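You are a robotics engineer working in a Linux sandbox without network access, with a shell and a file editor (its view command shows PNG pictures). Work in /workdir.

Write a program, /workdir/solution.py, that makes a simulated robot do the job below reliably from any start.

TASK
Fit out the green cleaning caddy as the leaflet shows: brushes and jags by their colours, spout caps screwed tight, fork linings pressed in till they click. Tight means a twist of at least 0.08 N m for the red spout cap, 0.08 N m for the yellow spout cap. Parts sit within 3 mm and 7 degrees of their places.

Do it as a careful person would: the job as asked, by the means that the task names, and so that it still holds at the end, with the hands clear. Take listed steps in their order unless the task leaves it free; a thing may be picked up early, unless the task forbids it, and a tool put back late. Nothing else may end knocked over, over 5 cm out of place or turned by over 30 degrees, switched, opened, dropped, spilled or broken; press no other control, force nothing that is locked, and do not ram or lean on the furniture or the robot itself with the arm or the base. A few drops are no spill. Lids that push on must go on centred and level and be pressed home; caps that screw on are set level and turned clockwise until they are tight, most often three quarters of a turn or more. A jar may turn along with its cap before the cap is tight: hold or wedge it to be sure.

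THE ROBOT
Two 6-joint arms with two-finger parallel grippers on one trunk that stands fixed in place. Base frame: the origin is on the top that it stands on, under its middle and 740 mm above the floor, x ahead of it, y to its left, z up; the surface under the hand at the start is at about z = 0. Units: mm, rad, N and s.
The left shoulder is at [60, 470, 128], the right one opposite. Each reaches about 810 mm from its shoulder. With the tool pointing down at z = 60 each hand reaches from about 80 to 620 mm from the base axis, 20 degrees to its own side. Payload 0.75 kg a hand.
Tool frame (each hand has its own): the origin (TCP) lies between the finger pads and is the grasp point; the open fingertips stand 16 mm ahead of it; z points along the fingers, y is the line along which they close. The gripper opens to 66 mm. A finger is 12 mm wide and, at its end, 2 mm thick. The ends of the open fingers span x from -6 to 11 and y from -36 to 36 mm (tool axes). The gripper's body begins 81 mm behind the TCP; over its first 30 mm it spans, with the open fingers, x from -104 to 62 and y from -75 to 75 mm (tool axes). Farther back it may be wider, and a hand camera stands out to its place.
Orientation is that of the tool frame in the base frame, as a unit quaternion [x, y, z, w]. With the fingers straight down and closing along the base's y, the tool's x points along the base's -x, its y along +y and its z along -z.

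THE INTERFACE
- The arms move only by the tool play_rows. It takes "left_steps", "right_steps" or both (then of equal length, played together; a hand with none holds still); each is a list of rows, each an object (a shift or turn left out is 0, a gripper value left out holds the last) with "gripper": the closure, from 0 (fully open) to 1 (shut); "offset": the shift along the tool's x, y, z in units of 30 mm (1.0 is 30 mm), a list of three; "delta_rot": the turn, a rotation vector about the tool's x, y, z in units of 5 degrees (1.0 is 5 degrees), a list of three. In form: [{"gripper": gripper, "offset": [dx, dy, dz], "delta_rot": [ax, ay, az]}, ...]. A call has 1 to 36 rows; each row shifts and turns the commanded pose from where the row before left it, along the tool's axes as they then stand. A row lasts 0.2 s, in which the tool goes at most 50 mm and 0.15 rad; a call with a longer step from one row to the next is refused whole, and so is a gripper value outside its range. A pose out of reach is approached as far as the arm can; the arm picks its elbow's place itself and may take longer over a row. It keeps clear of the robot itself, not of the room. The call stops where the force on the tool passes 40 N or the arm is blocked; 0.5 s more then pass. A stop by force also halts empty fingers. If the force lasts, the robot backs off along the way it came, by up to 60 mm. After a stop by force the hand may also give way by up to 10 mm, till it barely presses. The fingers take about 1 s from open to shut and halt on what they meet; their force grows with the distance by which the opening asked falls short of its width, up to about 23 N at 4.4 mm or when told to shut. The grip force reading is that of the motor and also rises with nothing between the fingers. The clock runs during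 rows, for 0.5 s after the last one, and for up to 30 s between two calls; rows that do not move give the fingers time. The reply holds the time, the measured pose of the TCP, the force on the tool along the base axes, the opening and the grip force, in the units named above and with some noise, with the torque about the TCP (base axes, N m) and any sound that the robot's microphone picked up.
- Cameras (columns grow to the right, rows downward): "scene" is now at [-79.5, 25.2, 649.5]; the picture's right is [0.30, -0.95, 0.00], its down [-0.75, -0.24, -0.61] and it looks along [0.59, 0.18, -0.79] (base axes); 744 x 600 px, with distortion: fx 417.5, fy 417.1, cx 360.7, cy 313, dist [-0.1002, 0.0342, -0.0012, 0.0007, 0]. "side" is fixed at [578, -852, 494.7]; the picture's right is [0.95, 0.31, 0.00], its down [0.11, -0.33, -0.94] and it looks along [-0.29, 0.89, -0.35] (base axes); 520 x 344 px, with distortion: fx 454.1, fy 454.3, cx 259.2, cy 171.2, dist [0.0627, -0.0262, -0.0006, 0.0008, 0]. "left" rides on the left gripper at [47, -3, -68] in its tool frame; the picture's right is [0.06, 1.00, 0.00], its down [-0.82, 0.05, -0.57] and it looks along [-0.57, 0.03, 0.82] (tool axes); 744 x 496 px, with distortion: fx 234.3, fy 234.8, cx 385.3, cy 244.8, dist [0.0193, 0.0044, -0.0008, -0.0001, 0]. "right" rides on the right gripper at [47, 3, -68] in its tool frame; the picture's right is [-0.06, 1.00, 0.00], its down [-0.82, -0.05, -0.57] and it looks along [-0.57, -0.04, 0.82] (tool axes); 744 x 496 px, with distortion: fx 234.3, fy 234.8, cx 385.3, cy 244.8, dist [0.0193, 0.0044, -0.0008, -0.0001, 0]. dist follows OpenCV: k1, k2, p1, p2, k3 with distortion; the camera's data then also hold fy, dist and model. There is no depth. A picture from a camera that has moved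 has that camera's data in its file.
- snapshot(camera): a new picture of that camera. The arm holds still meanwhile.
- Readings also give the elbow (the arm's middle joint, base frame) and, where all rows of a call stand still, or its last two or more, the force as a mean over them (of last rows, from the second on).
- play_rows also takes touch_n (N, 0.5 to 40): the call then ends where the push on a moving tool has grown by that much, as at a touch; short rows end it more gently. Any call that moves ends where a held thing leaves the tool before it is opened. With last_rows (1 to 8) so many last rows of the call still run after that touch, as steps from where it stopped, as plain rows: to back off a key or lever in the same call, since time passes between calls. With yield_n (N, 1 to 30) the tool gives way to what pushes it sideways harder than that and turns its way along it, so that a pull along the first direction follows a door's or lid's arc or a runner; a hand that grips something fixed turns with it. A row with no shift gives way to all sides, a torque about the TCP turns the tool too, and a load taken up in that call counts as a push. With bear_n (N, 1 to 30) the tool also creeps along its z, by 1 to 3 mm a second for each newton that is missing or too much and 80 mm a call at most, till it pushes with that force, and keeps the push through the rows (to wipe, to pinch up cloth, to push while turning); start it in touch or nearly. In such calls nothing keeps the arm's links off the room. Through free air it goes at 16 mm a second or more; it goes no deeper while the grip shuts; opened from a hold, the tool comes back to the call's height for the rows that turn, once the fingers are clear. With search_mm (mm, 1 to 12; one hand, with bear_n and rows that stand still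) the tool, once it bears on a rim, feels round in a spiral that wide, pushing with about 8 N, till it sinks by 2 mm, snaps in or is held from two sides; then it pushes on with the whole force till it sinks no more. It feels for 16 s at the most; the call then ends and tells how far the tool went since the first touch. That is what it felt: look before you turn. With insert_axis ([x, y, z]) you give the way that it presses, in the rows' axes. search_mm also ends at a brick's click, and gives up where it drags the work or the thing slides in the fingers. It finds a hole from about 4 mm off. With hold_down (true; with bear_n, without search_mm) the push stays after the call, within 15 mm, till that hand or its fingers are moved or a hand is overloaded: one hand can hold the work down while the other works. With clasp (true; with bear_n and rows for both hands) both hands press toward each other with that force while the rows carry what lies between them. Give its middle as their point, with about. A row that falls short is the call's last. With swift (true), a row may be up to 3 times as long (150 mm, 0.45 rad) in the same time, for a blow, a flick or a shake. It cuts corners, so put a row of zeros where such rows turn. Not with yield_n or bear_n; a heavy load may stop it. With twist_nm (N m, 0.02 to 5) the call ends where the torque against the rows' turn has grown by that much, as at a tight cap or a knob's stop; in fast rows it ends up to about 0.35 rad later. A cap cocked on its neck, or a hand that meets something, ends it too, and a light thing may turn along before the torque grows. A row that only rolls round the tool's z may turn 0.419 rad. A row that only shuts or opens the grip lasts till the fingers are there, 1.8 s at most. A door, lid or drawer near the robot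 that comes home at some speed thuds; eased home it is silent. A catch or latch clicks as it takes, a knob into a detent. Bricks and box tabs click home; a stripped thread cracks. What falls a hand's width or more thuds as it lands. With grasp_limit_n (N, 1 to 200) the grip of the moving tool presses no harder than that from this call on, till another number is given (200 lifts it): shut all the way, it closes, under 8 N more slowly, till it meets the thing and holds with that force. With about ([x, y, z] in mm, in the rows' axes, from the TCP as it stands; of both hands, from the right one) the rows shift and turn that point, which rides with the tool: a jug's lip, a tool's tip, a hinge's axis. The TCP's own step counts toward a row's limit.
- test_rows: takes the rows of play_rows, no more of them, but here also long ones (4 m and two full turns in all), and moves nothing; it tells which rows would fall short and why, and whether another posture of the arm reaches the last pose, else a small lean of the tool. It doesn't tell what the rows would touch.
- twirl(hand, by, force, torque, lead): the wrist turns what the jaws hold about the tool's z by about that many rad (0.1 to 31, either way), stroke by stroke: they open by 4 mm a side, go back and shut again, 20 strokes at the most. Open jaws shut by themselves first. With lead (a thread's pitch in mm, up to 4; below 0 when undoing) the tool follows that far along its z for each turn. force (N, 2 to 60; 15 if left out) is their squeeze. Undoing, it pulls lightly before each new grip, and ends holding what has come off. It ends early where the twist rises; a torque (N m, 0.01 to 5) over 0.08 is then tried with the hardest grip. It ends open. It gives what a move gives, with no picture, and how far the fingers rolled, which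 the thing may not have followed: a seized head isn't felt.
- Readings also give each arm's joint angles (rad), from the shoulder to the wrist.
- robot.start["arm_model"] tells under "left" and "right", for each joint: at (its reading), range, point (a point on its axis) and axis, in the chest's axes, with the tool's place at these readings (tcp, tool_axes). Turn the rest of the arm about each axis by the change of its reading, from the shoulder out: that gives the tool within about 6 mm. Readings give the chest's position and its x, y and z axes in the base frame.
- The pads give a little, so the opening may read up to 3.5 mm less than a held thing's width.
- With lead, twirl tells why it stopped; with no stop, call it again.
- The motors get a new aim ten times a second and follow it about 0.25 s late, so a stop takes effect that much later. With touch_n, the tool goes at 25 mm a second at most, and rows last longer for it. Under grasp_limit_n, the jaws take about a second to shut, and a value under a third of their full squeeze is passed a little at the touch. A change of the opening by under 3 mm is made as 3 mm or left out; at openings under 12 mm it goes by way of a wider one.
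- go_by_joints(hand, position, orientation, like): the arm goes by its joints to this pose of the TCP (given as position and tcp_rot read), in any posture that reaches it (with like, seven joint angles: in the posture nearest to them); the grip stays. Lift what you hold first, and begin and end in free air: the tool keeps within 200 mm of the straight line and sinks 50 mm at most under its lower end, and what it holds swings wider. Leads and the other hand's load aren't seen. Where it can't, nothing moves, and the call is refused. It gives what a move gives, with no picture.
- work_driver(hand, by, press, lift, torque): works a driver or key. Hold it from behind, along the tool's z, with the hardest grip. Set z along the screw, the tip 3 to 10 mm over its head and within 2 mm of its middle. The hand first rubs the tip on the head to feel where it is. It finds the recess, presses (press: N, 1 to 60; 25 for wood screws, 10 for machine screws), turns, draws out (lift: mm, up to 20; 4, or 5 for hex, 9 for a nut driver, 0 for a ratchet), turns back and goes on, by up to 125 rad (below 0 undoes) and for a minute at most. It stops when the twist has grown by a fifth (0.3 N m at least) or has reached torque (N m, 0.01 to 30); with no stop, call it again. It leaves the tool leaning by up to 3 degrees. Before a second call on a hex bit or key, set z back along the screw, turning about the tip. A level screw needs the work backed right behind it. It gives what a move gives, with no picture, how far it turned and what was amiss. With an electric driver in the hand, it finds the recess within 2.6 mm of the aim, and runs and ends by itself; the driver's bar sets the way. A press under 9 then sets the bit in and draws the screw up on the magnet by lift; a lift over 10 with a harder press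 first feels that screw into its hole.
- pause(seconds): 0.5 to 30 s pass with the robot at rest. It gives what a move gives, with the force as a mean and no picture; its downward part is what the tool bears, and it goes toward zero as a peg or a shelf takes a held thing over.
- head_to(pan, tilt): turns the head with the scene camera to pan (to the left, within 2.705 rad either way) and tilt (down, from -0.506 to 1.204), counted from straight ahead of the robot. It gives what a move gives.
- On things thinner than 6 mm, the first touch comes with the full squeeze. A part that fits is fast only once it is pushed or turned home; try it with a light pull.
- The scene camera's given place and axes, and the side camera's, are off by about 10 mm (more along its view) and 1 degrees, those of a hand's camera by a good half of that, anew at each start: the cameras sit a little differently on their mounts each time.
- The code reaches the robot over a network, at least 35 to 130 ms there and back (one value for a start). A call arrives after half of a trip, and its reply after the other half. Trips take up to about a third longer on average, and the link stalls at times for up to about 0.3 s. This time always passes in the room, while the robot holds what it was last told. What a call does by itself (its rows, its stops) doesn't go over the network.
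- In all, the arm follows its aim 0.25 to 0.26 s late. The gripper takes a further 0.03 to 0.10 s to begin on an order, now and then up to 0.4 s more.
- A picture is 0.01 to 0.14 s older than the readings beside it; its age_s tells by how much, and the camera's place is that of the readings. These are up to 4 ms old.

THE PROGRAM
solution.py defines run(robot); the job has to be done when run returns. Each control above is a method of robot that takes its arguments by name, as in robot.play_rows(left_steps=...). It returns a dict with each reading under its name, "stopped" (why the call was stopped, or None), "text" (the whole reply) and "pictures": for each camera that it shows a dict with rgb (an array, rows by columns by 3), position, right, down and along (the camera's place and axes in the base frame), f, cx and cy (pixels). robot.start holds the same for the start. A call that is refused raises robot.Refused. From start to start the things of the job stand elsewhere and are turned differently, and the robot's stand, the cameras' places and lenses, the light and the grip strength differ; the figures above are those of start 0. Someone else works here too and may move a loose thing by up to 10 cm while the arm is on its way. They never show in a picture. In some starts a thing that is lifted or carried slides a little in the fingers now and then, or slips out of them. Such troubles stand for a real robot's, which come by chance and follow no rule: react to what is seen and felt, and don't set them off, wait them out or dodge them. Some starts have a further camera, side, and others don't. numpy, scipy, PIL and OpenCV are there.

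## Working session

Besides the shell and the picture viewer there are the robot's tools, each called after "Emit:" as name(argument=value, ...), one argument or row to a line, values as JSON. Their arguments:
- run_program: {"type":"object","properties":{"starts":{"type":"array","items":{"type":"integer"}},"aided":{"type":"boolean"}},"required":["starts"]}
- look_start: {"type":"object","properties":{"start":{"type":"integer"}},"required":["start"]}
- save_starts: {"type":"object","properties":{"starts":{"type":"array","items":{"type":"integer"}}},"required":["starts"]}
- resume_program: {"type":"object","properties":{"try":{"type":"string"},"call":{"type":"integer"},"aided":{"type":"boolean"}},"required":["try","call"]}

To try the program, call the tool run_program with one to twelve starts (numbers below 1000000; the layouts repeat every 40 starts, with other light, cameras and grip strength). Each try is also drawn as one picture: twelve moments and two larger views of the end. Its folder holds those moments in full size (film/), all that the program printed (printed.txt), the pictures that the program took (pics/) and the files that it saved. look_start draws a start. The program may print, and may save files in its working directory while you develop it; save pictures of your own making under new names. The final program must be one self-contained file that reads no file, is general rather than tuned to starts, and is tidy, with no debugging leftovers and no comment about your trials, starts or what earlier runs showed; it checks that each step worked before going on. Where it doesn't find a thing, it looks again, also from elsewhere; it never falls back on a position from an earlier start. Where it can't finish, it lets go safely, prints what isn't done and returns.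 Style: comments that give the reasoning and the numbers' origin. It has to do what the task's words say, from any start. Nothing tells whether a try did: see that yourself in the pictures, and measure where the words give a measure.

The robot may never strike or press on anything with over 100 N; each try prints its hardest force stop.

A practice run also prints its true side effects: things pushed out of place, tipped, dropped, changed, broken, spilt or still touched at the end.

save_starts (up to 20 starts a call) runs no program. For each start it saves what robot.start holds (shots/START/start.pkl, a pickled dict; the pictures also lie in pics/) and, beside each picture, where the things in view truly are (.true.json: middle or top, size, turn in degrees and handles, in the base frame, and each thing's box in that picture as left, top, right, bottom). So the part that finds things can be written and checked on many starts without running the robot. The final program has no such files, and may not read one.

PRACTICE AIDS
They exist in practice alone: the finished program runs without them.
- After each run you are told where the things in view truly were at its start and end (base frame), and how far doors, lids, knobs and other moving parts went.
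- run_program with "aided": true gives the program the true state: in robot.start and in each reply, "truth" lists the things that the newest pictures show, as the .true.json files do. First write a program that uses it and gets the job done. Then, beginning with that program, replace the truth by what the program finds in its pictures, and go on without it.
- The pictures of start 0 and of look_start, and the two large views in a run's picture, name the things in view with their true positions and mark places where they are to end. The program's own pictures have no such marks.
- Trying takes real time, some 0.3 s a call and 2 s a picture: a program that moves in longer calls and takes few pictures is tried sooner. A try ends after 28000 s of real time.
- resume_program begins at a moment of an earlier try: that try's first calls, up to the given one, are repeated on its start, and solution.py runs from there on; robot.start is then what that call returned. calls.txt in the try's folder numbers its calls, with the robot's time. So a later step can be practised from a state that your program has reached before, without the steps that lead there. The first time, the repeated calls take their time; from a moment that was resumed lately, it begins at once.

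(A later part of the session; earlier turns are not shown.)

```bash
cd /workdir/dev; cat f.sh; cat g3.py; cat q1.py; cat vw.py; wc -l ../src/*
```

```text
#!/bin/sh
# f.sh 022_start95 from to [exclude]
awk -v a=$2 -v b=$3 '$1>=a && $1<=b' /workdir/runs/$1/log.txt | grep -v "${4:-trim\|    try}" | sed -E 's/^ *([0-9]+) +[0-9.]+ +([0-9]+ )? */\1 /' | cut -c1-${W:-140}
"""usage: g3.py 0171:192 ... overlay of all known parts; optional goal overlay"""
from vw import *
ims=[];L=[];z=float(os.environ.get('Z',1));n=int(os.environ.get('N',2));W=int(os.environ.get('PW',1200))
for a in sys.argv[1:]:
    run,ks=a.split(':');ks=list(map(int,ks.split(',')));run=run[:3]+'_start'+run[3:]
    have=[d['k'] for d in states(run)];ks=[max(h for h in have if h<=k) for k in ks]
    for v in views(run,lambda d:d['k'] in ks):
        o=[Outline(v,KINDS[v.held].solid,v.tool@v.grip)] if v.held else []
        o+=[Outline(v,KINDS[nm].solid,P,[t for t in others(v) if t[1] is not P],150) for nm,P,pl in v.parts if P is not None]
        w,h=W/n/z,W/1.5/n/z;cy=248 if z<1 else 190
        ims.append(draw(v,outlines=o,f=z,crop=(372-w/2,cy-h/2,372+w/2,cy+h/2),g=.55));L.append('%s %d'%(run[:3]+run[9:],v.k))
mont(ims,n,'a',L)
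from vw import *
import sys,core
for run,xy,az in (('024_start48',(340.6,519.6),19),('024_start49',(338,438),-13),('024_start50',(352,535),22)):
    S=list(states(run))
    d=next(d for d in S if any(n=='fork' and P is None for n,P,_ in d['parts']) and not d['held'])
    job=job_at(run,d['k']);W=job.world
    p=next(p for p in W.parts if p.kind.name=='fork' and p.pose is None)
    T=W.bench@inv(core.truth_caddy())
    p.pose=T@p.kind.laid(rot_z((az+90)*DEG)@FLAT,xy,12);print(core.show(p,core.Match(1,p.pose,0,0)))
    pl=job.PL['left fork']
    plan=core.Plan(W,job.arms,p,pl,job.goal(pl))
    print(run,d['k'],'picks',[len(list(plan.picks(w,()))) for w in core.WAYS])
    poses,values,onward=plan.parking
    print(' parking',len(poses),np.isfinite(values).sum(),[np.isfinite(onward[h]).sum() for h in onward], 'togoal',np.isfinite(plan.to_goal).sum())
    G=p.kind.grasps
    for w in core.WAYS[:2]:
        for k,pk in plan.picks(w,()):
            print('   ',k,G[k].pinch.point,pk.arm.hand,'%.1f'%pk.cost,onward[pk.arm.hand][k],G[k].tool[:3,2].round(2))
    tools,_,g,_=plan.holds(p.pose[None],G,.75)
    arm=job.arms['left']
    for t,k in zip(tools,g):
        op=min(66,G[k].pinch.width+9)
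        print(G[k].pinch.point,t[:3,2].round(2),t[:3,0].round(2),'post %.1f'%core.posture_cost(arm,t[None])[0],'ground %.1f'%gripper(op).gaps(t[None],W.ground(),12)[0],'things %.1f'%gripper(op).gaps(t[None],W.things([p])+W.room(),12)[0],'back %.1f'%gripper(op).gaps(core.backed_off(t)[None],W.things([p])+W.room(),12)[0])
    break
from viz import *
import types,rec,pickle,core
KINDS={p.kind.name:p.kind for p in leaflet()}
def states(run):
    f=open(f'/workdir/runs/{run}/views.pkl','rb')
    while True:
        try: yield pickle.load(f)
        except EOFError: return
def views(run,test=lambda d:True):
    A={h:types.SimpleNamespace(hand=h) for h in HANDS};D={d['k']:d for d in states(run) if test(d)}
    for k,(n,a,r) in enumerate(rec.records(run)):
        if k not in D: continue
        d=D[k];v=View(rec.decode(r)['pictures'][d['hand']])
        v.__dict__.update(d);v.arm=A[d['hand']];v.blockers=[(fingers(round(v.width)),inv(v.mount))];v.run=run;v.state=d
        yield v
def pose_in(v,name):
    if v.held==name: return v.tool@v.grip
    L=[P for n,P,_ in v.parts if n==name and P is not None]
    return min(L,key=lambda P:np.linalg.norm(P[:3,3]-v.tool[:3,3])) if L else None
def others(v,name=None):
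    P0=pose_in(v,name) if name else None
    return [(KINDS[n].solid,P) for n,P,_ in v.parts if P is not None and P is not P0]+([(KINDS[v.held].solid,v.tool@v.grip)] if v.held and v.held!=name else [])
def job_at(run,k):
    """a Job as it was at the last picture up to call k"""
    import live
    S=list(states(run));d=([d for d in S if d['k']<=k] or S[:1])[-1];r=rec.Replay(run);r.n=d['k'];r.truth=d['truth'];core.ROBOT[0]=r;core.load_truth(int(run.split('start')[1]))
    job=core.Job(r);S=core.Survey(job.arms,d['first']);S.x=d['x'];S.adopt(S.x);W=job.world=core.World(S,list(core.leaflet()));W.surveyed=True
    PL={p.name:p for p in W.places}
    for p,(n,P,pl) in zip(W.parts,d['parts']):
        p.pose=P;p.place=PL.get(pl)
    for h,a in d['arms'].items():
        A=job.arms[h];A.q,A.mount,A.width,A.grip,A.taken,A.trim=a['q'],a['mount'],a['width'],a['grip'],a['taken'],a['trim']
        A.held=None if a['held'] is None else W.parts[a['held']];A.pinch=a['pinch'] and core.Pinch(*a['pinch'])
    job.PL=PL
    return job
def view_at(job,run,k):
    v=next(views(run,lambda d:d['k']==k));v.arm=job.arms[v.hand];return job.world.prepare(v)
   318 ../src/10_geometry.py
    83 ../src/20_kinematics.py
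   284 ../src/30_pictures.py
    42 ../src/40_hand.py
   108 ../src/45_models.py
   157 ../src/47_kinds.py
   229 ../src/50_arms.py
    97 ../src/55_survey.py
   347 ../src/60_world.py
   312 ../src/70_planning.py
   136 ../src/80_bench.py
   431 ../src/90_job.py
  2544 total
```

```bash
cd /workdir/dev; cat ../src/70_planning.py; cat ../src/47_kinds.py
```

```text
# ======================================================================================
# Planning: where to look from, how to get there, and which grasps take a part to its place
# ======================================================================================

def raised(pose, height):
    return shift(0, 0, height) @ pose


def backed_off(tool):
    return tool @ shift(0, 0, -STANDOFF)


def posture_cost(arm, tools):
    """Zero for easy postures; it rises toward full stretch, a tight fold and a straight wrist."""
    q = arm.inverse(tools)
    with np.errstate(invalid="ignore"):
        usable = in_range(arm.hand, q, 0.07) & (q[..., 2] > 0.42) & (q[..., 2] < 2.85) & (np.abs(q[..., 3]) < 2.2) & (q[..., 4] > 0.3)
    cost = 3 * np.maximum(0, np.abs(q[..., 2] - 1.65) - 0.75) + 3 * np.maximum(0, 0.6 - q[..., 4])
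    return np.where(usable, cost, np.inf)


def arm_gaps(world, arm, q, leeway=0.0):
    """How far the elbow and the forearm, as balls of 45 mm radius, keep from the room, and the arm from what the robot refuses.

    The berth round the arm's foot is known only roughly, so it may be given some leeway: test_rows has the last word.
    """
    elbow, wrist, tools = chain(arm.hand, q)
    bulge = elbow + 65 * unit(elbow - wrist)  # the upper arm stands out behind the elbow
    balls = apply(arm.base, np.linspace(bulge, wrist, 5).reshape(-1, 3))
    gaps = np.min([solid.distance(apply(inv(pose), balls)) for solid, pose in world.room()], axis=0)
    berth = 2 + leeway + gripper(FULL_OPENING).gaps(tools, [(BERTH, shift(*SHOULDER[arm.hand][:2]))], 30)
    barred = [300 * np.abs(q - refused).max(1) - 20 - 5 * len(arm.barred) for refused in arm.barred]
    return np.min([gaps.reshape(5, -1).min(0) - 45, berth] + barred, axis=0)


def within_reach(hand, tool):
    """The pose, drawn in toward the shoulder if the arm would have to stretch out for it."""
    wrist = tool[:3, 3] - HAND * tool[:3, 2] - SHOULDER[hand]
    out = np.hypot(*wrist[:2])
    most = np.sqrt(max(580 ** 2 - wrist[2] ** 2, 1))
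    return shift(*(wrist[:2] * min(0, most / out - 1))) @ tool


def route(world, arm, target, body, without=()):
    """Joint angles to pass through so that the body gets to the target well clear of everything.

    The stops to choose from are ways out of each end (up, back, as the arm came) and then random ones.
    The shortest route through them is tested, its first blocked leg struck out, and so on. Near
    its ends, a route may be as tight as those ends are. If it can, it also passes above all that
    may have been moved since it was last seen.
    """
    obstacles, wanted = world.hazards(without), 14.0 if world.surveyed else 25.0
    ends = np.array([arm.joints, arm.inverse(target)])
    if np.isnan(ends).any():
        raise Setback("a pose is out of reach")
    end_tools = arm.forward(ends)
    end_gaps = np.minimum(body.gaps(end_tools, obstacles, wanted), arm_gaps(world, arm, ends))
    end_needs = np.minimum(0.7 * end_gaps, end_gaps - 1)
    levers = np.array([450, 450, 400, 300, 300, 120])  # mm that the hand moves per rad of each joint

    def lowest(tools):
        return (tools[:, 2, :3] @ body.corners.T).min(1) + tools[:, 2, 3]

    def clear(q, slack):
        tools = arm.forward(q)
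        from_ends = (np.abs(tools[:, None, :3] - end_tools[:, :3]) @ (100, 100, 100, 1)).sum(2)
        need = np.minimum(wanted - slack, (end_needs + (0.08 - 0.006 * slack) * from_ends).min(1))
        climbed = lowest(end_tools) - 8 + 0.7 * np.maximum(0, np.linalg.norm(tools[:, None, :2, 3] - end_tools[:, :2, 3], axis=2) - 20)
        high = (slack > 0) | (lowest(tools) > np.minimum(110, climbed.min(1)))
        return high & (np.minimum(body.gaps(tools, obstacles, wanted), arm_gaps(world, arm, q)) >= need)

    def usable(q):
        q = q[in_range(arm.hand, q, 0.05) & (q[:, 2] > 0.35) & (q[:, 4] > 0.25)]
        return q[clear(q, 0.1)] if len(q) else q

    ways_out = [within_reach(arm.hand, shift(0, 0, up) @ tool @ shift(0, 0, -back)) for tool in end_tools
                for up, back in ((35, 0), (0, 50), (80, 0), (30, 110), (140, 0), (210, 30))]
    ways_out = arm.inverse(np.array(ways_out))
    ways_out[:, 4] = np.minimum(ways_out[:, 4], JOINT_RANGE[arm.hand][4, 1] - 0.1)
    stops, random = np.vstack([ends, usable(np.vstack([ways_out, *arm.trail[:-1]]))]), np.random.default_rng(0)
    for slack in (0, 0.1, 0.1, 3, 6, 9):
        lengths = np.abs((stops[:, None] - stops) * levers).max(2)
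        weights, passed = lengths + 30, set()
        for _ in range(25 + len(stops)):
            before = dijkstra(weights, indices=1, return_predecessors=True)[1]
            if before[0] < 0:
                break
            path = [0]
            while path[-1] != 1:
                path.append(before[path[-1]])
            for a, b in sorted(set(zip(path, path[1:])) - passed, key=min):
                if not clear(np.linspace(stops[a], stops[b], int(lengths[a, b] / 14) + 2), slack).all():
                    weights[a, b] = weights[b, a] = np.inf
                    break
                passed.add((a, b))
            else:
                return list(stops[path])
        mixed = np.take_along_axis(stops, random.integers(len(stops), size=(40, 6)), 0)
        stops = np.vstack([stops, usable(mixed + random.normal(size=(40, 6)) * 70 / levers)[:14]])
    arm.barred.append(ends[1])
    raise Setback("there is no clear way")


def viewpoints(world, arm, target, distance, without=()):
    """Clear poses that have the target that far ahead of the open fingers, with their costs and eyes."""
    leans = [np.zeros(3)] + [rot_z(k * np.pi / 4)[:3, 0] * lean * DEG for k in range(8) for lean in (22, 45)]
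    tools = np.array([shift(*target) @ turn(lean) @ rot_z(k * np.pi / 4) @ DOWN @ shift(0.2 * distance, 0, -distance)
                      for lean in leans for k in range(8)])
    costs = posture_cost(arm, tools) + 1.5 * (1 + tools[:, 2, 2])
    tools, costs = tools[np.isfinite(costs)], costs[np.isfinite(costs)]
    if not len(tools):
        return []
    q, eyes = arm.inverse(tools), (tools @ arm.mount)[:, :3, 3]
    costs += 0.25 * np.abs(q - arm.joints).max(1)
    clear = np.minimum(gripper(FULL_OPENING).gaps(tools, world.hazards(), 30), arm_gaps(world, arm, q)) > 26
    probes = np.add(target, np.vstack([np.eye(3), -np.eye(3)[:2]]) * 8)
    others = world.things(without) + world.room()
    return [(cost + 4 * (1 - in_sight(eye, probes, others, 0).mean()), tool, eye)
            for cost, tool, eye in zip(costs[clear], tools[clear], eyes[clear])]


Pick = collections.namedtuple("Pick", "cost arm grasp tool opening skew lift")

# Ways to take a part, the best first. Where it is tight the jaws have less to `spare`, under the
# leaflet they `lift` less, in a corner they come at the part `skew` degrees out of square and
# turn it as they shut, by the arm's own foot they need `leeway`, and in a gap they may `graze` its sides.
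Way = collections.namedtuple("Way", "cost spare lift skew leeway graze", defaults=(None, 18, 0, 0, 0))
WAYS = [Way(0), Way(0.8, 9), Way(4, 9, lift=8), Way(5, 22, skew=10), Way(6, 9, leeway=8), Way(7, 22, skew=18), Way(7, 7, skew=8),
        Way(8, 22, skew=10, leeway=8), Way(10, 30, skew=28), Way(10, 7, skew=8, graze=1.3), Way(11, 9, leeway=18),
        Way(12, 22, skew=10, leeway=18), Way(13, 6, graze=2)]


class Plan:
    """The cheapest chain of grasps from wherever a part lies to its place.

    The left arm does the fitting, since only it can stand upright over all of the caddy. A part
    beyond its reach, or lying so that no one grasp suits both ends, is first put down on a free
    spot. With no place given, any free spot will do.
    """

    EXTRA_MOVE = 3.5
    RELEASE = 10.0  # how much wider than the part the fingers open to let go

    def __init__(self, world, arms, part, place=None, goal=None):
        self.world, self.arms, self.part, self.kind, self.place, self.goal = world, arms, part, part.kind, place, goal
        self.to_goal = self.fitting_costs(self.kind.grasps)[0]
        self.reserved = []  # space that the part is not to be put down in

    def holds(self, poses, grasps, tilt):
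        """Tool poses, from above and with the closing line near level, and their pose, grasp and turn."""
        turned, held = poses[:, None] @ self.kind.turns, np.array([grasp.tool for grasp in grasps])
        up = np.einsum("ptj,gjk->pgtk", turned[..., 2, :3], held[:, :3, :3])  # the vertical in the tool's axes
        p, g, t = np.nonzero((up[..., 2] < -0.45) & (np.abs(up[..., 1]) < tilt))
        return turned[p, t] @ held[g], p, g, t

    def tool_costs(self, arm, tools, openings, rise, without=(), way=WAYS[0]):
        """The cost of each pose with the way to it along the fingers and the way up from it."""
        back, up = backed_off(tools), raised(tools, rise)
        costs = posture_cost(arm, np.array([tools, back, up])).max(0) + 1.2 * (1 + tools[:, 2, 2]) + 3 * tools[:, 2, 1] ** 2
        gaps = np.where(np.isfinite(costs), 12.0, 0.0)
        if gaps.any():
            postures = arm.inverse(np.array([tools, back])[:, gaps > 0])
            gaps[gaps > 0] = np.min([arm_gaps(self.world, arm, q, way.leeway) for q in postures], axis=0).clip(max=12)
        things = self.world.things([self.part, *without]) + self.world.room()
        # The fingers may come closer to the ground than to other things: a touch does no harm.
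        checks = [(raised(tools, way.graze), self.world.ground(), 3.5), (tools, things, 1 + way.graze)]
        checks += [(poses, things, way.graze) for poses in ((tools + back) / 2, back, up)]
        for opening in np.unique(openings):
            for poses, obstacles, bonus in checks:
                alive = (gaps > 2.5) & (openings == opening)
                gaps[alive] = np.minimum(gaps[alive], gripper(opening).gaps(poses[alive], obstacles, 12) + bonus)
        return np.where(gaps > 2.5, costs + ((12 - gaps) / 6) ** 2, np.inf)

    def costs(self, hand, poses, grasps, rise, tilt):
        """What it costs to put the part at each pose by each grasp, and its best symmetric turn there."""
        tools, p, g, t = self.holds(poses, grasps, tilt)
        openings = np.array([min(FULL_OPENING, grasp.pinch.width + self.RELEASE) for grasp in grasps])
        costs = np.full((len(poses), len(grasps), len(self.kind.turns)), np.inf)
        costs[p, g, t] = self.tool_costs(self.arms[hand], tools, openings[g], rise)
        return costs.min(2), costs.argmin(2)

    def fitting_costs(self, grasps, slack=0.0):
        if self.place is None:
            return np.full(len(grasps), np.inf), None
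        goal = raised(self.goal, self.kind.drop + slack)
        (costs,), (turns,) = self.costs("left", goal[None], grasps, self.place.depth + 12, 0.4)
        for k, grasp in enumerate(grasps):
            blind = max(0, grasp.tool[2, 0])  # the foot leans away from the camera, behind the part
            blind += self.kind.solid.distance((grasp.tool @ self.arms["left"].mount)[:3, 3]) < 30  # the part covers the lens
            costs[k] += grasp.pinch.cost + angle_between(grasp.tool[:3, 2], -EZ) + 2 * blind
            if grasp.pinch.cost == NOT_TO_FIT:
                costs[k] = np.inf
        return costs, turns

    def neighbours(self):
        return self.world.things([self.part]) + self.world.room() + self.reserved

    def spots(self):
        """A few free, level spots, the roomier the better: some that suit both arms, and some for each alone."""
        xy = np.mgrid[110:490:15, -300:660:15].reshape(2, -1).T.astype(float)
        radius = self.kind.solid.radius
        rim = ring(0.7 * radius + 10, 0, sides=8)[:, :2]
        levels = self.world.level((xy[:, None] + np.r_[rim, rim * 0.5]).reshape(-1, 2)).reshape(len(xy), -1)
        level = levels.max(1)
        free = np.min([solid.distance(apply(inv(pose), np.c_[xy, level.clip(0) + 15])) for solid, pose in self.neighbours()], axis=0)
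        good = (levels.min(1) > level - 0.5) & (level > -1) & (level < MAT + 1) & (free > 0.7 * radius + 10)
        xy, level, room = xy[good], level[good], np.minimum(free[good] - radius + 40, 130)
        fan = np.array([turn(rot_z(k * np.pi / 4)[:3, 0] * lean * DEG) @ DOWN for k in range(8) for lean in (15, 40, 60)])
        tools = np.array([shift(*spot, 35) for spot in xy]).reshape(-1, 1, 4, 4) @ fan
        left, right = (np.exp(-posture_cost(self.arms[hand], tools)).mean(1) for hand in HANDS)
        spots = []
        for ease in [left * right] * 4 + [left] * 3 + [right]:
            if (ease * room).any():
                best = (ease * room).argmax()
                spots.append((xy[best], level[best]))
                room = room * np.clip((np.linalg.norm(xy - xy[best], axis=1) - 45) / 60, 0, 1)
        return spots

    def free(self, poses):
        """Those of these poses of the part that keep a finger's breadth from its neighbours, and off the mat's edge."""
        poses = np.reshape(poses, (-1, 4, 4))
        solid = self.kind.solid
        return poses[(solid.gaps(poses, self.neighbours(), 11) > 10) & (solid.gaps(raised(poses, 5), self.world.ground(), 5) > 4)]

    def parking(self):
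        """Poses to put the part down in, the cost from each on, and the cost from each grasp on."""
        poses = self.free([self.kind.laid(orientation, *spot) for spot in self.spots()
                           for park in self.kind.parks for orientation in self.kind.yawed(park)])
        pinches = np.array([grasp.pinch.cost for grasp in self.kind.grasps])
        costs = {hand: self.costs(hand, poses, self.kind.grasps, 20, 0.2)[0] + pinches / 2 for hand in HANDS}
        onward = {"left": self.to_goal, "right": np.full(len(pinches), np.inf)}
        values = self.EXTRA_MOVE * (poses[:, 2, 2] < 0.9)
        for _ in range(4 if self.place else 1):  # a part upside down and out of reach takes that many moves
            if self.place:
                values = self.EXTRA_MOVE + np.min([(costs[hand] + onward[hand]).min(1) for hand in HANDS], axis=0)
            onward = {hand: np.minimum(onward[hand], (costs[hand] + values[:, None]).min(0, initial=np.inf)) for hand in HANDS}
        return poses, values, onward

    def picks(self, way, without):
        """All picks of the part that are made in this way, each with its grasp's number."""
        grasps, skew, spare = self.kind.grasps, way.skew * DEG, way.spare or self.kind.spare
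        tools, _, g, _ = self.holds(self.part.pose[None], grasps, 0.75)
        skews = np.array([turn(skew * rot_y(k * np.pi / 4)[:3, 0]) for k in range(8 if skew else 1)])
        pads = np.array([shift(*grasp.pinch.pad) for grasp in grasps])[g, None]
        tools, g = (tools[:, None] @ pads @ skews @ np.linalg.inv(pads)).reshape(-1, 4, 4), np.repeat(g, len(skews))
        openings = np.array([min(FULL_OPENING, grasp.pinch.width + spare) for grasp in grasps])[g]
        itself, lift = [(self.kind.solid, self.part.pose)], way.lift + self.world.sunk(self.part)
        for arm in self.arms.values():
            costs = self.tool_costs(arm, tools, openings, lift, without, way)
            for k in np.flatnonzero(np.isfinite(costs)):
                if not skew or gripper(openings[k]).gaps(np.array([tools[k], tools[k] @ shift(0, 0, -15)]), itself, 3).min() > 2:
                    cost = costs[k] + grasps[g[k]].pinch.cost / 2 + 0.08 * abs(arm.inverse(tools[k])[5])
                    cost += 2.0 * sum(tools[k, :3, :3].ravel() @ tried[:3, :3].ravel() > 2.8 for tried in self.part.shunned)
                    yield g[k], Pick(cost, arm, grasps[g[k]], tools[k], openings[k], skew, lift)

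    def pick(self, keep=None, without=()):
        """The best way to take the part from where it is now, or None; `keep` is the way under way."""
        best, best_cost = None, np.inf
        for way in WAYS:
            if best_cost < way.cost + self.to_goal.min():
                break
            for k, pick in sorted(self.picks(way, without), key=lambda pair: pair[1].cost + self.to_goal[pair[0]]):
                cost = pick.cost + way.cost - 1.0 * (keep is not None and pick.tool[:3, :3].ravel() @ keep.tool[:3, :3].ravel() > 2.95)
                onward = self.to_goal[k] if pick.arm.hand == "left" else np.inf
                if self.place is None or min(cost + onward, best_cost) > cost + self.EXTRA_MOVE + self.to_goal.min():
                    onward = self.parking[2][pick.arm.hand][k]
                if cost + onward < best_cost:
                    best, best_cost = pick, cost + onward
        return best and best._replace(cost=best_cost)

    def hindrance(self):
        """A plan to move aside the loose neighbour that is most in the hand's way, if that helps."""
        loose = [part for part in self.world.parts if part.loose and part is not self.part and self.world.sunk(part) < MAT + 1]
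        pick = self.pick(without=loose)
        if pick is None or not loose:
            return None
        hand, tools = gripper(pick.opening), np.array([pick.tool, backed_off(pick.tool), raised(pick.tool, pick.lift)])
        aside = Plan(self.world, self.arms, min(loose, key=lambda part: hand.gaps(tools, [(part.kind.solid, part.pose)], 50).min()))
        aside.reserved = [(hand, raised(tool, -20)) for tool in tools[:2]]
        return aside

    def destination(self, arm, may_fit=True):
        """Where to take the part, held as it is: (pose, whether that is its place).

        Where it sits deeper in the fingers than planned, it is let go a little short of the ground.
        """
        grasp = Grasp(inv(arm.grip), arm.pinch)
        fitting, turns = np.inf, None
        for slack in (0, 3) if arm.hand == "left" and may_fit else ():
            if not np.isfinite(fitting):
                (fitting,), turns = self.fitting_costs([grasp], slack)
        for slack in () if fitting <= self.EXTRA_MOVE + self.to_goal.min() < np.inf else (0, 3, 10):
            poses, values, _ = self.parking
            costs, parked_turns = self.costs(arm.hand, raised(poses, slack), [grasp], 20, 0.35 + 0.04 * slack)
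            totals = costs[:, 0] + np.minimum(values, 100)
            if totals.min(initial=np.inf) < fitting:
                k = totals.argmin()
                return poses[k] @ self.kind.turns[parked_turns[k, 0]], False
        if np.isfinite(fitting):
            return self.goal @ self.kind.turns[turns[0]], True
        return self.last_resort(arm), False

    def last_resort(self, arm):
        """A pose on a free spot for a part that can't be put down so that it stays: the lowest, to topple least."""
        poses = self.free([self.kind.laid(rot_z(k * np.pi / 4) @ DOWN @ rot_y(lean * DEG) @ arm.grip, xy, level + 2)
                           for xy, level in self.spots() for k in range(8) for lean in range(-60, 61, 20)])
        openings = np.full(len(poses), min(FULL_OPENING, arm.pinch.width + self.RELEASE))
        costs = self.tool_costs(arm, poses @ inv(arm.grip), openings, 20) + (poses @ np.r_[self.kind.solid.centre, 1])[:, 2] / 5
        if not np.isfinite(costs).any():
            raise Setback(f"there is nowhere to put the {self.kind.name}")
        return poses[costs.argmin()]
# ======================================================================================
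# The kinds of part: how they can lie, how they can be held, and where each one belongs
# ======================================================================================

ROUND = 24  # a round part counts as having this many equal turns
UPRIGHT, ON_SIDE, UPSIDE_DOWN, FLAT = np.eye(4), rot_y(90 * DEG), rot_y(180 * DEG), rot_x(90 * DEG)

# The pads meet a part at `point`, closing along `axis`. `pad` is the spot of the pads that
# lies there, in the tool's frame; they carry best at their middle, 6 mm from their ends.
# On a cone they may shut further than its `width`, by its `taper`.
Pinch = collections.namedtuple("Pinch", "point axis width cost pad taper", defaults=(0.0, (3, 0, 10), 0.0))
NOT_TO_FIT = 6.0  # the cost of a pinch that will only do to get a part out of a corner


class Kind:
    """`rests` are the ways it may be found, and `parks` those in which it is safe to put it down.

    `key` is the colour that gives it away; it may stand `sunk` deep in one of the holders' `sockets`.
    The jaws come at it `spare` mm wider than it is. A `slender` part swings easily in the fingers,
    and a `soft` one is flattened by them. Let go within `glide` mm of its seat, it goes home by itself.
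    """

    def __init__(self, name, solid, symmetry, key, parks, rests, pinches, sockets=(), sunk=0.0, slender=False, soft=False, glide=4.0):
        self.name, self.solid, self.key, self.sockets, self.sunk = name, solid, key, sockets, sunk
        self.slender, self.soft, self.glide = slender, soft, glide
        self.spare = 14.0 if slender else 22.0
        self.drop = 4.0 if slender else 0.0  # how far over its seat it is let go, to keep the fingers off its host
        self.parks, self.rests, self.pinches = parks, parks + rests, pinches
        self.turns = np.array([rot_z(2 * np.pi * k / symmetry) for k in range(symmetry)])

    def yawed(self, rest):
        """The rest at every 15 degrees of yaw that makes a difference."""
        count = ROUND // len(self.turns) if abs(rest[2, 2]) > 0.99 else ROUND
        return [rot_z(2 * np.pi * k / ROUND) @ rest for k in range(count)]

    def laid(self, orientation, xy, level):
        """The pose with this orientation that has its middle over xy and rests on a level."""
        middle = apply(orientation, self.solid.centre)
        foot = apply(orientation, self.solid.corners)[:, 2].min()
        return shift(xy[0] - middle[0], xy[1] - middle[1], level - foot) @ orientation

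    def squeezed(self, pinch, width):
        """Its shape between fingers that stand so far apart."""
        squash = np.diag(np.r_[1 - (1 - width / pinch.width) * np.abs(pinch.axis), 1])
        return self.solid.moved(shift(*pinch.point) @ squash @ inv(shift(*pinch.point))) if self.soft else self.solid

    def spun_like(self, pose, other):
        """The pose turned about the part's own axis, as far as its symmetry allows, to be most like another."""
        M, pitch = pose[:3, :3].T @ other[:3, :3], 2 * np.pi / len(self.turns)
        angle = np.arctan2(M[1, 0] - M[0, 1], M[0, 0] + M[1, 1])
        return pose @ rot_z(angle if len(self.turns) == ROUND else round(angle / pitch) * pitch)

    def key_area(self):
        """The key colour's area in a picture: on average a body shows a quarter of its surface."""
        keyed = self.solid.skin[2] == COLOURS.index(self.key)
        return keyed.sum() / 600 * sum(piece.hull.area for piece in self.solid.pieces) / 4

    def key_heights(self):
        """How high over its support the key colour may show; heights close together count as one."""
        points, _, colours = self.solid.skin
        keyed = points[colours == COLOURS.index(self.key)]
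        heights = sorted(np.percentile(apply(self.laid(rest, (0, 0), 0), keyed)[:, 2], 65) for rest in self.rests)
        return heights[:1] + heights[-1:] if heights[-1] - heights[0] > 20 else [np.mean(heights)]

    def grasps(self):
        """Pinches from every 15 degrees round the closing line that leave the hand clear of the part."""
        grasps = []
        for pinch in self.pinches:
            across = turn(swing(EY, pinch.axis)) @ DOWN
            flips = (0, np.pi) if len(self.turns) == 1 or pinch.axis[2] else (0,)  # else a turn of the part does it
            tools = np.array([shift(*pinch.point) @ across @ rot_y(lean) @ rot_z(flip) @ inv(shift(*pinch.pad))
                              for lean in np.arange(24) * 15 * DEG for flip in flips])
            clear = gripper(pinch.width + 4).gaps(tools, [(self.solid, np.eye(4))], 5) > 0.7
            grasps += [Grasp(tool, pinch) for tool in tools[clear]]
        return grasps


Grasp = collections.namedtuple("Grasp", "tool pinch")  # the tool's pose in the part's frame


def bottle_kind(name, colour, key, half, shoulder, top, label_half, bands):
    pinches = [Pinch((0, 0, shoulder * 0.5), EY, 2 * half), Pinch((0, 0, shoulder * 0.75), EY, 2 * half, 0.2),
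               Pinch((0, 0, 12), EY, 2 * half, 2.0), Pinch((0, 0, shoulder - 8), EY, 2 * half, 1.5),
               Pinch((0, 0, 7), EY, 2 * half, NOT_TO_FIT)]
    pinches += [Pinch((0, 0, top - 6), rot_z(angle * DEG)[:3, 1], 19.4, 3.0) for angle in (0, 30, 60)]
    return Kind(name, bottle_shape(colour, half, shoulder, top, label_half, bands), 4, key, [UPRIGHT, ON_SIDE], [], pinches)


def cap_kind(colour):
    pinches = [Pinch((0, 0, 10), EY, 26.7), Pinch((0, 0, 28), EY, 6.7, NOT_TO_FIT, (3, 0, 13)),
               Pinch((10.5, 0, 8.7), EZ, 17.4, NOT_TO_FIT, (3, 0, 14))]
    return Kind(colour + " cap", cap_shape(colour), ROUND, colour, [UPRIGHT, ON_SIDE], [rot_y(117 * DEG)], pinches)


def rod_kind(colour, name, head, solid):
    # Only pads that cover most of the collar keep a rod from swinging when its foot is pushed.
    pinches = [Pinch((0, 0, 20), EY, 9.0, 0.0, (3, 0, 12)), Pinch((0, 0, 20), EY, 9.0, 1.5, (3, 0, 14))]
    spots = {6: 4.6, 45: 2 * head, solid.corners[:, 2].max() - 12: 2 * head}  # along a wall, only one end may be free
    pinches += [Pinch((0, 0, z), EY, width, NOT_TO_FIT, (3, 0, 14)) for z, width in spots.items()]
    return Kind(f"{colour} {name}", solid, ROUND, colour, [rot_y(88 * DEG)], [UPRIGHT], pinches, RACK_SOCKETS, 14, slender=True, glide=8)


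BLOCK = Kind("tip block", block_shape(), 1, "yellow", [UPRIGHT, FLAT, inv(FLAT)], [ON_SIDE, inv(ON_SIDE), UPSIDE_DOWN],
             [Pinch((0, 0, 32), EX, 56), Pinch((0, 0, 20), EX, 56, 0.3), Pinch((0, 0, 20), EZ, 40, 0.3),
              Pinch((0, 26, 32), EX, 56, 4.0), Pinch((0, -26, 32), EX, 56, 4.0)])
GUIDE = Kind("brass guide", guide_shape(), ROUND, "brass", [UPRIGHT, rot_y(102 * DEG)], [rot_y(87 * DEG)],
             [Pinch((0, 0, 11), EY, 19.6), Pinch((0, 0, 17), EY, 19.6, NOT_TO_FIT, (3, 0, 14), 6)], glide=14.5)
TIN = Kind("patch tin", tin_shape(), ROUND, "blue", [UPRIGHT, ON_SIDE], [UPSIDE_DOWN],
           [Pinch((0, 0, 24), EY, 50.2), Pinch((0, 0, 15), EY, 50, 0.2)])
JAGS = {colour: rod_kind(colour, "jag", head, rod_shape(colour, 2, 36.4, head, 53, 57, "brass"))
        for colour, head in (("red", 2.5), ("yellow", 3.2), ("blue", 4.4))}
BRUSHES = {colour: rod_kind(colour, "brush", head, rod_shape(colour, 0.9, 32, head, 73.5, 75, "copper"))
           for colour, head in (("red", 2.7), ("yellow", 3.5), ("blue", 4.3))}
SOLVENT = bottle_kind("solvent bottle", "brown", "brown", 22, 72.3, 86, 17, (("pale", 32.3, 51.4), ("red", 51.4, 57.5)))
OIL = bottle_kind("oil bottle", "pale", "yellow", 17, 66.3, 80, 13, (("yellow", 46.4, 51.1),))
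RED_CAP, YELLOW_CAP = cap_kind("red"), cap_kind("yellow")
HANDLE = Kind("rod handle", handle_shape(), ROUND, "walnut", [ON_SIDE], [],
              [Pinch((0, 0, 69), EY, 24), Pinch((0, 0, 85), EY, 24, 0.6)], [HANDLE_SOCKET], 22)
FORK = Kind("fork", fork_shape(), 2, "black", [FLAT, UPRIGHT], [],
            [Pinch((0, 0, z), EY, 16, (z - 62) / 40) for z in (62, 76, 83, 90)] +
            [Pinch((34, 0, 118), EX, 16, 3.0), Pinch((0, 0, 70), EX, 61, NOT_TO_FIT)],
            FORK_SOCKETS, 23)
LINING = Kind("fork lining", lining_shape(), 2, "orange", [UPRIGHT, FLAT], [ON_SIDE, UPSIDE_DOWN],
              [Pinch((0, 0, 14), EY, 25), Pinch((0, 0, 21), EX, 50.2), Pinch((0, 0, 32), EX, 50.2, 0.6)] +
              [Pinch((x, 8, 21.6), EZ, 43.2, NOT_TO_FIT) for x in (21, -21)], soft=True)

# A place is a pose in its host's frame. The host is the caddy (None) or the part in an earlier
# place, and `depth` is how far the part travels in it.
Place = collections.namedtuple("Place", "name kind host pose depth fix", defaults=(None,))


def leaflet():
    """The places in the leaflet's order."""
    yield Place("tip block", BLOCK, None, shift(-32, 75, DECK - 20), 20)
    yield Place("brass guide", GUIDE, None, shift(42, 45, DECK), PIN_TOP - DECK)
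    yield Place("patch tin", TIN, None, shift(-36, -28, DECK - 14), 14)
    for row, kinds in ((-15, JAGS), (15, BRUSHES)):
        for y, colour in ((35, "red"), (0, "yellow"), (-35, "blue")):
            yield Place(kinds[colour].name, kinds[colour], "tip block", shift(row, y, 26.2), 13.8)
    yield Place("solvent bottle", SOLVENT, None, shift(38, -40, DECK - 24), 24)
    yield Place("oil bottle", OIL, None, shift(-30, -102, DECK - 24), 24)
    yield Place("red cap", RED_CAP, "solvent bottle", shift(0, 0, 78.8), 7.2, "screw")
    yield Place("yellow cap", YELLOW_CAP, "oil bottle", shift(0, 0, 72.8), 7.2, "screw")
    yield Place("rod handle", HANDLE, None, shift(42, 105, DECK - 22), 22)
    for name, y in (("left fork", 162), ("right fork", -162)):
        yield Place(name, FORK, None, shift(0, y, END_TOP - 42), 42)
    for side in ("left", "right"):
        yield Place(side + " lining", LINING, side + " fork", shift(0, 0, 100), 31.4, "click")


CAP_PITCH, THREAD = 3.0, 12.4  # mm a turn, and rad from the thread's start to its end: just short of two turns
CAP_OPENING = 49.0  # 11 mm to spare on each side of a cap
TIGHT = 0.08  # N m, as the task asks
CAP_TWIST = 0.15  # well over that, since the twist is reckoned from the motors, but short of where the pads slip
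```

```bash
cd /workdir/dev; cat ../src/80_bench.py; sed -n 1,230p ../src/90_job.py
```

```text
# ======================================================================================
# Moving the hands about and looking over the bench
# ======================================================================================

class Bench:
    # Spots (bench frame) whose pictures together cover the mat and the table round it.
    SPOTS = [(60, -330), (230, -320), (-140, -300), (-150, -80), (130, -80), (130, 80), (-150, 150), (0, 310), (150, 350), (0, 0)]

    def __init__(self, robot):
        self.robot = robot
        self.arms = {hand: Arm(robot, hand) for hand in HANDS}
        self.world = None

    def go(self, arm, target):
        """Takes a hand to a pose by a clear way, with the other one out of it."""
        for other in self.arms.values():
            if other is not arm:
                self.rest(other)
        self.travel(arm, target)

    def rest(self, arm):
        home = shift(300, 0.9 * SHOULDER[arm.hand][1] - 20, 270) @ DOWN
        if apart(arm.tool, home)[0] > 90:
            self.travel(arm, home)

    def travel(self, arm, target):
        if arm.adrift:
            arm.anchor()
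        body = gripper(round(arm.width))
        if arm.held:
            body = Solid(body.pieces + arm.held.kind.solid.moved(arm.grip).pieces)
        reply = arm.travel(route(self.world, arm, target, body))
        self.check_hold(arm)
        if reply["stopped"]:
            raise Setback("the arm was stopped on its way")

    def check_hold(self, arm):
        """The fingers run together when a part leaves them."""
        if arm.held and arm.width + arm.pinch.taper < max(0.5 * arm.pinch.width, arm.pinch.width - 12):
            part, arm.held = arm.held, None
            part.last_seen = np.r_[arm.tool[:2, 3], MAT]
            raise Setback(f"the {part.kind.name} slipped out of the fingers")

    def look(self, arm, about=()):
        """A picture, and all that it tells about the arm, what it holds and the parts other than these."""
        view = self.world.prepare(arm.look())
        if self.world.surveyed:
            self.world.trim(view)
            if arm.held:
                self.world.refit_grip(view)
            self.world.review(view, about)
        return view

    def look_at(self, target, distance, eyes=(), about=()):
        """A picture of a spot, by whichever hand has the best view unlike those from these eyes."""
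        choices = [(cost + 3 * sum(angle_between(eye - target, used - target) < 30 * DEG for used in eyes), arm, tool)
                   for arm in self.arms.values() for cost, tool, eye in viewpoints(self.world, arm, target, distance, about)]
        for _, arm, tool in sorted(choices, key=lambda choice: choice[0])[:3]:
            with contextlib.suppress(Setback):
                self.go(arm, tool)
                if arm.width < FULL_OPENING - 3:
                    arm.open_to(FULL_OPENING)
                return self.look(arm, about)
        return None

    def survey(self):
        """Finds the caddy, calibrates both arms on it and finds the parts."""
        caddy = find_caddy(self.robot.start["pictures"]["scene"])
        for pan in (0.3, 0.8, -0.2, -0.7, 0.3):
            if caddy is None:
                self.robot.head_to(pan=pan, tilt=0.95)
                caddy = find_caddy(self.robot.snapshot(camera="scene")["pictures"]["scene"])
        if caddy is None:
            raise Setback("the caddy is nowhere to be seen")
        world = self.world = World(Survey(self.arms, caddy), list(leaflet()))
        views = [view for arm in self.arms.values() for view in self.calibrate(arm)]
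        for view in self.sweep(170, []):
            world.survey.sight(view)
            views.append(view)
        for view in views:
            view.camera = view.arm.camera(view.q)
            world.prepare(view)
        note("survey", len(world.survey.sightings), pose_text(truth_caddy() @ inv(world.caddy)))  # DEV
        world.detect(views, world.parts)
        eyes = [view.eye for view in views]
        for view in self.sweep(120, eyes) if world.lost() else ():
            views = views[-15:] + [view]
            world.detect([view], world.lost())
            if not world.lost():
                break
        world.detect(views, world.lost())
        world.surveyed = True

    def calibrate(self, arm):
        """Views the caddy from postures that differ as much as they can, until six views have told."""
        survey, views, used = self.world.survey, [], []
        corners = apply(self.world.caddy, CADDY.corners[::3])
        tools = np.array([tool for y in (-330, -220, -110, 0, 110) for distance in (130, 200)
                          for cost, tool, _ in viewpoints(self.world, arm, apply(self.world.caddy, (0, y, DECK)), distance) if cost < 6])
        seen = np.einsum("nij,kj->nki", inv(tools @ arm.mount), np.c_[corners, np.ones(len(corners))])
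        in_picture = ((np.abs(seen[..., 0]) < 1.4 * seen[..., 2]) & (np.abs(seen[..., 1] + 0.3 * seen[..., 2]) < 0.65 * seen[..., 2])).mean(1)
        costs = 6 * (1 - in_picture) + np.linalg.norm(seen[..., :3], axis=2).mean(1) / 80 + posture_cost(arm, tools)
        q = arm.inverse(tools)
        for _ in range(12):
            novelty = np.min([np.linalg.norm((q - other) * (1, 1, 1, 1.5, 1.5, 0.6), axis=1) for other in used], axis=0) if used else 0
            k = np.argmin(costs + 0.2 * np.abs(q - arm.joints).max(1) - 2 * np.minimum(novelty, 1.3) + (0 if used else 8 * tools[:, 2, 2]))
            costs[k] = np.inf
            with contextlib.suppress(Setback):
                self.go(arm, tools[k])
                views.append(arm.look())
                if not arm.mounted:
                    arm.calibrate_mount(views[-1])
                used.append(q[k])
                survey.sight(views[-1])
            if survey.count(arm) == 6:
                return views
        raise Setback(f"the {arm.hand} hand's camera can't make out the caddy")

    def sweep(self, distance, eyes, spots=None):
        """Pictures of the whole bench, one by one, taken from other sides than these eyes."""
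        for spot in spots or self.SPOTS:
            view = self.look_at(apply(self.world.bench, (*spot, 30)), distance, eyes)
            if view:
                eyes.append(view.eye)
                yield view

    def find(self, part):
        """Looks for a lost part: round where it was last, then further and further off."""
        last, eyes, views = apply(inv(self.world.bench), part.last_seen)[:2], [], []
        spots = [last, last] + sorted(self.SPOTS, key=lambda spot: np.linalg.norm(last - spot))
        for view in itertools.chain(self.sweep(170, eyes, spots), self.sweep(110, eyes, spots)):
            views = views[-3:] + [view]
            self.world.detect(views, self.world.lost())
            if part.pose is not None:
                return
        raise Setback(f"the {part.kind.name} can't be found")
# ======================================================================================
# The job
# ======================================================================================

class Job(Bench):
    HOVER = 9.0  # how far over its place's rim a part waits while the camera checks it
    PUSH = 4.0  # N; the force reading is good to about 1.5 N
    SHOVE = 11.0  # N sideways; the caddy slides from about 15
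    TOUCH = 12.0  # N; the joints' friction alone would set off a lighter stop

    @property
    def fitted(self):
        """The part in each finished place, by the place's name."""
        return {part.place.name: part for part in self.world.parts if part.place}

    def goal(self, place):
        return (self.fitted[place.host].pose if place.host else self.world.caddy) @ place.pose

    def reach(self, arm, target):
        """Moves in gently, and once more after a stop; tells if the tool has got there."""
        for _ in range(2):
            if not arm.approach(target, self.TOUCH)["stopped"]:
                break
        return apart(arm.tool, target)[0] < 4

    # ---- taking a part and putting it down

    def take(self, plan):
        """Stands off the part until a picture from there leaves the plan as it is, then grips and lifts it."""
        part, pick, seen = plan.part, None, False
        for _ in range(6):
            pick = plan.pick(pick)
            if pick is None:
                return None
            arm = pick.arm
            note("pick", part.kind.name, arm.hand, "%.1f" % pick.cost, pose_text(pick.tool), pick.grasp.pinch.point, pick.opening, "skew%d" % round(pick.skew / DEG))  # DEV
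            off, turned = apart(arm.tool, backed_off(pick.tool))
            if seen and off < 10 and turned < 12 * DEG and abs(arm.width - pick.opening) < 4:
                break
            seen = self.stand_off(part, pick)
        part.shunned.append(pick.tool)
        try:
            self.close_in(part, pick)
            self.grip(arm, part, pick)
        except Setback:
            if not arm.held:
                arm.withdraw(arm.tool)
            raise
        return arm

    def stand_off(self, part, pick):
        arm = pick.arm
        if arm.width > pick.opening + 2:
            arm.open_to(pick.opening)
        self.go(arm, backed_off(pick.tool))
        if arm.width < pick.opening - 2:
            arm.open_to(pick.opening)
        if not self.world.confirm(part, self.look(arm, [part])):
            part.shunned.append(pick.tool)
            raise Setback(f"the {part.kind.name} is no longer where it was")
        return True

    def close_in(self, part, pick):
        """Brings the open fingers round the part, and centres them on it by one more picture."""
        arm, on_part, expected = pick.arm, inv(part.pose) @ pick.tool, part.pose
        arm.line(backed_off(pick.tool))
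        arrived = self.reach(arm, pick.tool)
        note("  at part", vtext(unstep(inv(pick.tool) @ arm.tool)))  # DEV
        if not arrived:
            raise Setback(f"the fingers did not get round the {part.kind.name}")
        # If it shows from the stand-off each time, but never from here, the grip's width has to tell.
        if not self.world.confirm(part, self.look(arm, [part]), close=True) and len(part.shunned) < 2:
            raise Setback(f"the {part.kind.name} does not show between the fingers")
        target = part.kind.spun_like(part.pose, expected) @ on_part
        note("  shifted", vtext(unstep(inv(pick.tool) @ target)))  # DEV
        if apart(target, pick.tool)[0] > 6:
            raise Setback(f"the {part.kind.name} has moved")
        if part.kind.slender and part.pose[2, 2] < 0.5:
            target = raised(target, -1.5)  # a lying rod gives the pads so little to hold that they had better touch the ground
        arm.settle(nudged(pick.tool, np.r_[target[:3, 3] - pick.tool[:3, 3], 0, 0, 0]), 0.9, tries=2)

    def grip(self, arm, part, pick):
        pinch, pose = pick.grasp.pinch, part.kind.spun_like(part.pose, pick.tool @ inv(pick.grasp.tool))
        arm.open_to(0)
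        part.views, part.last_seen = [], part.middle
        note("  shut %.1f of %.1f" % (arm.width, pinch.width), vtext(unstep(inv(pose) @ arm.tool @ inv(pick.grasp.tool))))  # DEV
        give = 2 if part.kind.slender else 5  # the pads give 1 mm on a rod, unless they have it by their edges, and up to 3.5 on the rest
        if not -give - pinch.taper < arm.width - pinch.width < 2.5 + 25 * pick.skew:
            arm.open_to(pick.opening)
            raise Setback(f"the fingers did not close on the {part.kind.name} as they should")
        # The pads draw the part to the middle between them and square it with their faces.
        grip = inv(arm.tool) @ pose
        point, line = apply(grip, pinch.point), grip[:3, :3] @ pinch.axis
        square = swing(line, EY * np.sign(line[1]))
        arm.held, arm.strained, part.pose = part, False, None
        arm.pinch = pinch._replace(cost=NOT_TO_FIT) if pick.skew else pinch
        arm.grip = arm.taken = shift(*point * (1, 0, 1)) @ turn(square) @ shift(*-point) @ grip
        arm.line(raised(arm.tool, pick.lift), 8, learn=0)
        self.check_hold(arm)
        part.shunned = []

    def let_go(self, arm):
        """Opens the fingers with the arm relaxed, so that it doesn't spring, and backs off."""
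        part, here = arm.held, arm.tool
        arm.anchor()
        arm.open_to(arm.pinch.width + Plan.RELEASE)
        part.pose, part.lean, part.views, arm.held = here @ arm.grip, LOOSE, [], None
        note("  released", vtext(unstep(inv(here) @ arm.tool)))  # DEV
        arm.withdraw(here)

    def put_down(self, arm, pose):
        part = arm.held
        self.go(arm, raised(pose, 20) @ inv(arm.grip))
        self.look(arm)
        self.reach(arm, raised(part.kind.spun_like(pose, arm.tool @ arm.grip), -1) @ inv(arm.grip))
        self.check_hold(arm)
        self.let_go(arm)
        self.world.confirm(part, self.look(arm, [part]))

    def make_room(self, plan):
        """Moves aside a neighbour that keeps the fingers from the part."""
        aside = plan.hindrance()
        if aside is None:
            plan.part.lose()  # it may have been misjudged
            raise Setback(f"the {plan.kind.name} can't be gripped where it lies")
        note("hindrance", aside.kind.name)  # DEV
        arm = self.take(aside)
        if arm is None:
            raise Setback(f"the {aside.kind.name} can't be moved away from the {plan.kind.name}")
        self.put_down(arm, aside.destination(arm)[0])

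    # ---- fitting a part

    def sight_place(self, arm, place):
        """The tool's pose with the held part in its place, from a fresh picture of both."""
        view = self.look(arm)
        if place.host:
            self.world.refit_seated(self.fitted[place.host], view)
        return place.kind.spun_like(self.goal(place), arm.tool @ arm.grip) @ inv(arm.grip)

    def feel_in(self, arm, place, target):
        """Lowers the held part with a light push. Wherever it is held up, it wipes round in a growing spiral.

        The holes have no chamfer and 0.4 to 0.6 mm of play, while pictures and joints err by a
        millimetre or two. A harder push would swing the part in the fingers. Tells if it got down.
        """
        # Friction holds the part back by some 3.5 mm of the spiral's radius. One held far from its foot swings instead.
        foot, widest = arm.grip[:3, 3], 3.1 if place.kind.slender else 5.1 if arm.pinch.point[2] > 35 else 9.0

        def offset():
            return apply(arm.tool, foot) - apply(target, foot)

        centre, level, radius, angle, rim = np.zeros(3), offset()[2], 0.0, 0.0, None
        for _ in range(60):
            if radius >= (1.1 if offset()[2] < min(4, place.depth - 4.5) else widest):
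                break
            before, bearing = offset()[2], arm.force[2] > self.PUSH / 2
            if before < (place.kind.drop or -5):
                return True
            level = max(level - np.clip((0.45 if radius else 0.9) * (self.PUSH - arm.force[2]), -2, 3.5), before - 8)
            middle = centre + level * EZ + bearing * (level - before) * (arm.yielding(foot) - EZ)
            turns = np.linspace(angle, angle + np.pi, max(5, round(radius)))[1:] if radius else [angle] * 2
            arm.wipe([shift(*middle + radius * rot_z(each)[:3, 0]) @ target for each in turns])
            self.check_hold(arm)
            note("    feel r%.1f level %.1f" % (radius, level), offset(), arm.force)  # DEV
            angle = turns[-1]
            if before - offset()[2] > (1.3 if arm.force[2] < self.PUSH else 3):
                # Sunk after a wipe, the hand is where the hole holds it, unless the part swings.
                found = centre + (0.5 if place.kind.slender else 1) * (offset() * (1, 1, 0) - centre) * (radius > 0)
                centre, radius = found * min(1, min(0.8 * widest, 5) / max(np.linalg.norm(found), 0.1)), 0.0
            elif np.hypot(*arm.force[:2]) > self.SHOVE:
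                break
            else:
                rim, radius = offset()[2] if rim is None else rim, max(radius + max(0.4, widest / 13), 1.0)
        return offset()[2] < min(place.kind.glide, place.depth - 3.5) or rim is not None and rim - offset()[2] > place.depth - 3

    def insert(self, arm, place, pose):
        self.go(arm, raised(pose, place.depth + self.HOVER) @ inv(arm.grip))
        arm.sounds = ""
        for aside in (0, 0, 1.5, -1.5):  # a picture errs most along the line of sight, which is across the closing line
            target = self.sight_place(arm, place)
            target = shift(*aside * unit(np.cross(EZ, target[:3, 1]))) @ target
            if gripper(round(arm.width)).gaps(raised(target, place.kind.glide)[None], self.world.obstacles(), 1)[0] < -1:
                raise Setback(f"the {place.name} has turned or slid so that the hand would be in its way")
            if arm.line(raised(target, place.depth + 4), 4)["stopped"]:
                self.check_hold(arm)
                raise Setback(f"the hand was stopped over the {place.name}'s place")
            arm.settle(raised(target, place.depth + 4), 0.8, arm.grip[:3, 3], 2)
            down = self.feel_in(arm, place, target)
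            note("  down", down, vtext(shortfall(self, arm, place)), arm.force)  # DEV
            if self.click_home(arm, down) if place.fix == "click" else down:
                return
            arm.strained = True
            arm.line(raised(target, place.depth + self.HOVER), 5, learn=0)
            self.check_hold(arm)
        raise Setback(f"the {place.name} does not go in")

    def click_home(self, arm, down):
        """Once the part is down, presses ever harder, up to what a push fit may take. Tells if it has clicked."""
        for force in (18, 25, 30):
            if down and "snap" not in arm.sounds:
                arm.press(force)
                note("  click", force, arm.force, arm.sounds)  # DEV
        return "snap" in arm.sounds

    def inspect(self, part, place, view):
        """Whether the picture has the part in its place. The hand has felt how deep it went; a picture errs by some mm."""
        goal = place.kind.spun_like(self.goal(place), part.pose)
        matches = [self.world.rate(part, [view], goal, lean, reaches, 250, 4) for lean, reaches in ((LEVEL, (4, 3)), (LOOSE, (8, 6, 4, 3)))]
        for match in matches:
            off = difference(match.pose, goal)
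            note("  inspect %.2f" % match.score, vtext(off), show(part, match))  # DEV
            if match.score > max(FOUND - 0.05, best_of(matches).score - 0.12) and np.linalg.norm(off[:3]) < 6 and np.linalg.norm(off[3:5]) < 6 * DEG:
                part.pose = goal
                return True
        return False

    # ---- screwing a cap tight

    def over_cap(self, place):
        """The tool's poses, all round, for turning a cap that sits on its neck."""
        return np.array([shift(*self.goal(place)[:3, 3] + 20 * EZ) @ rot_z(k * np.pi / 12) @ DOWN for k in range(24)])

    def turning_pose(self, arm, place):
        """The one of those that leaves the wrist the most room to roll."""
        tools = self.over_cap(place)
        return tools[np.abs(arm.inverse(tools)[:, 5]).argmin()]

    def twirl(self, arm, part, place, **how):
        """One go at a cap, freshly centred, since the hand drifts as it twirls: how far it rolled, and why it ended."""
```

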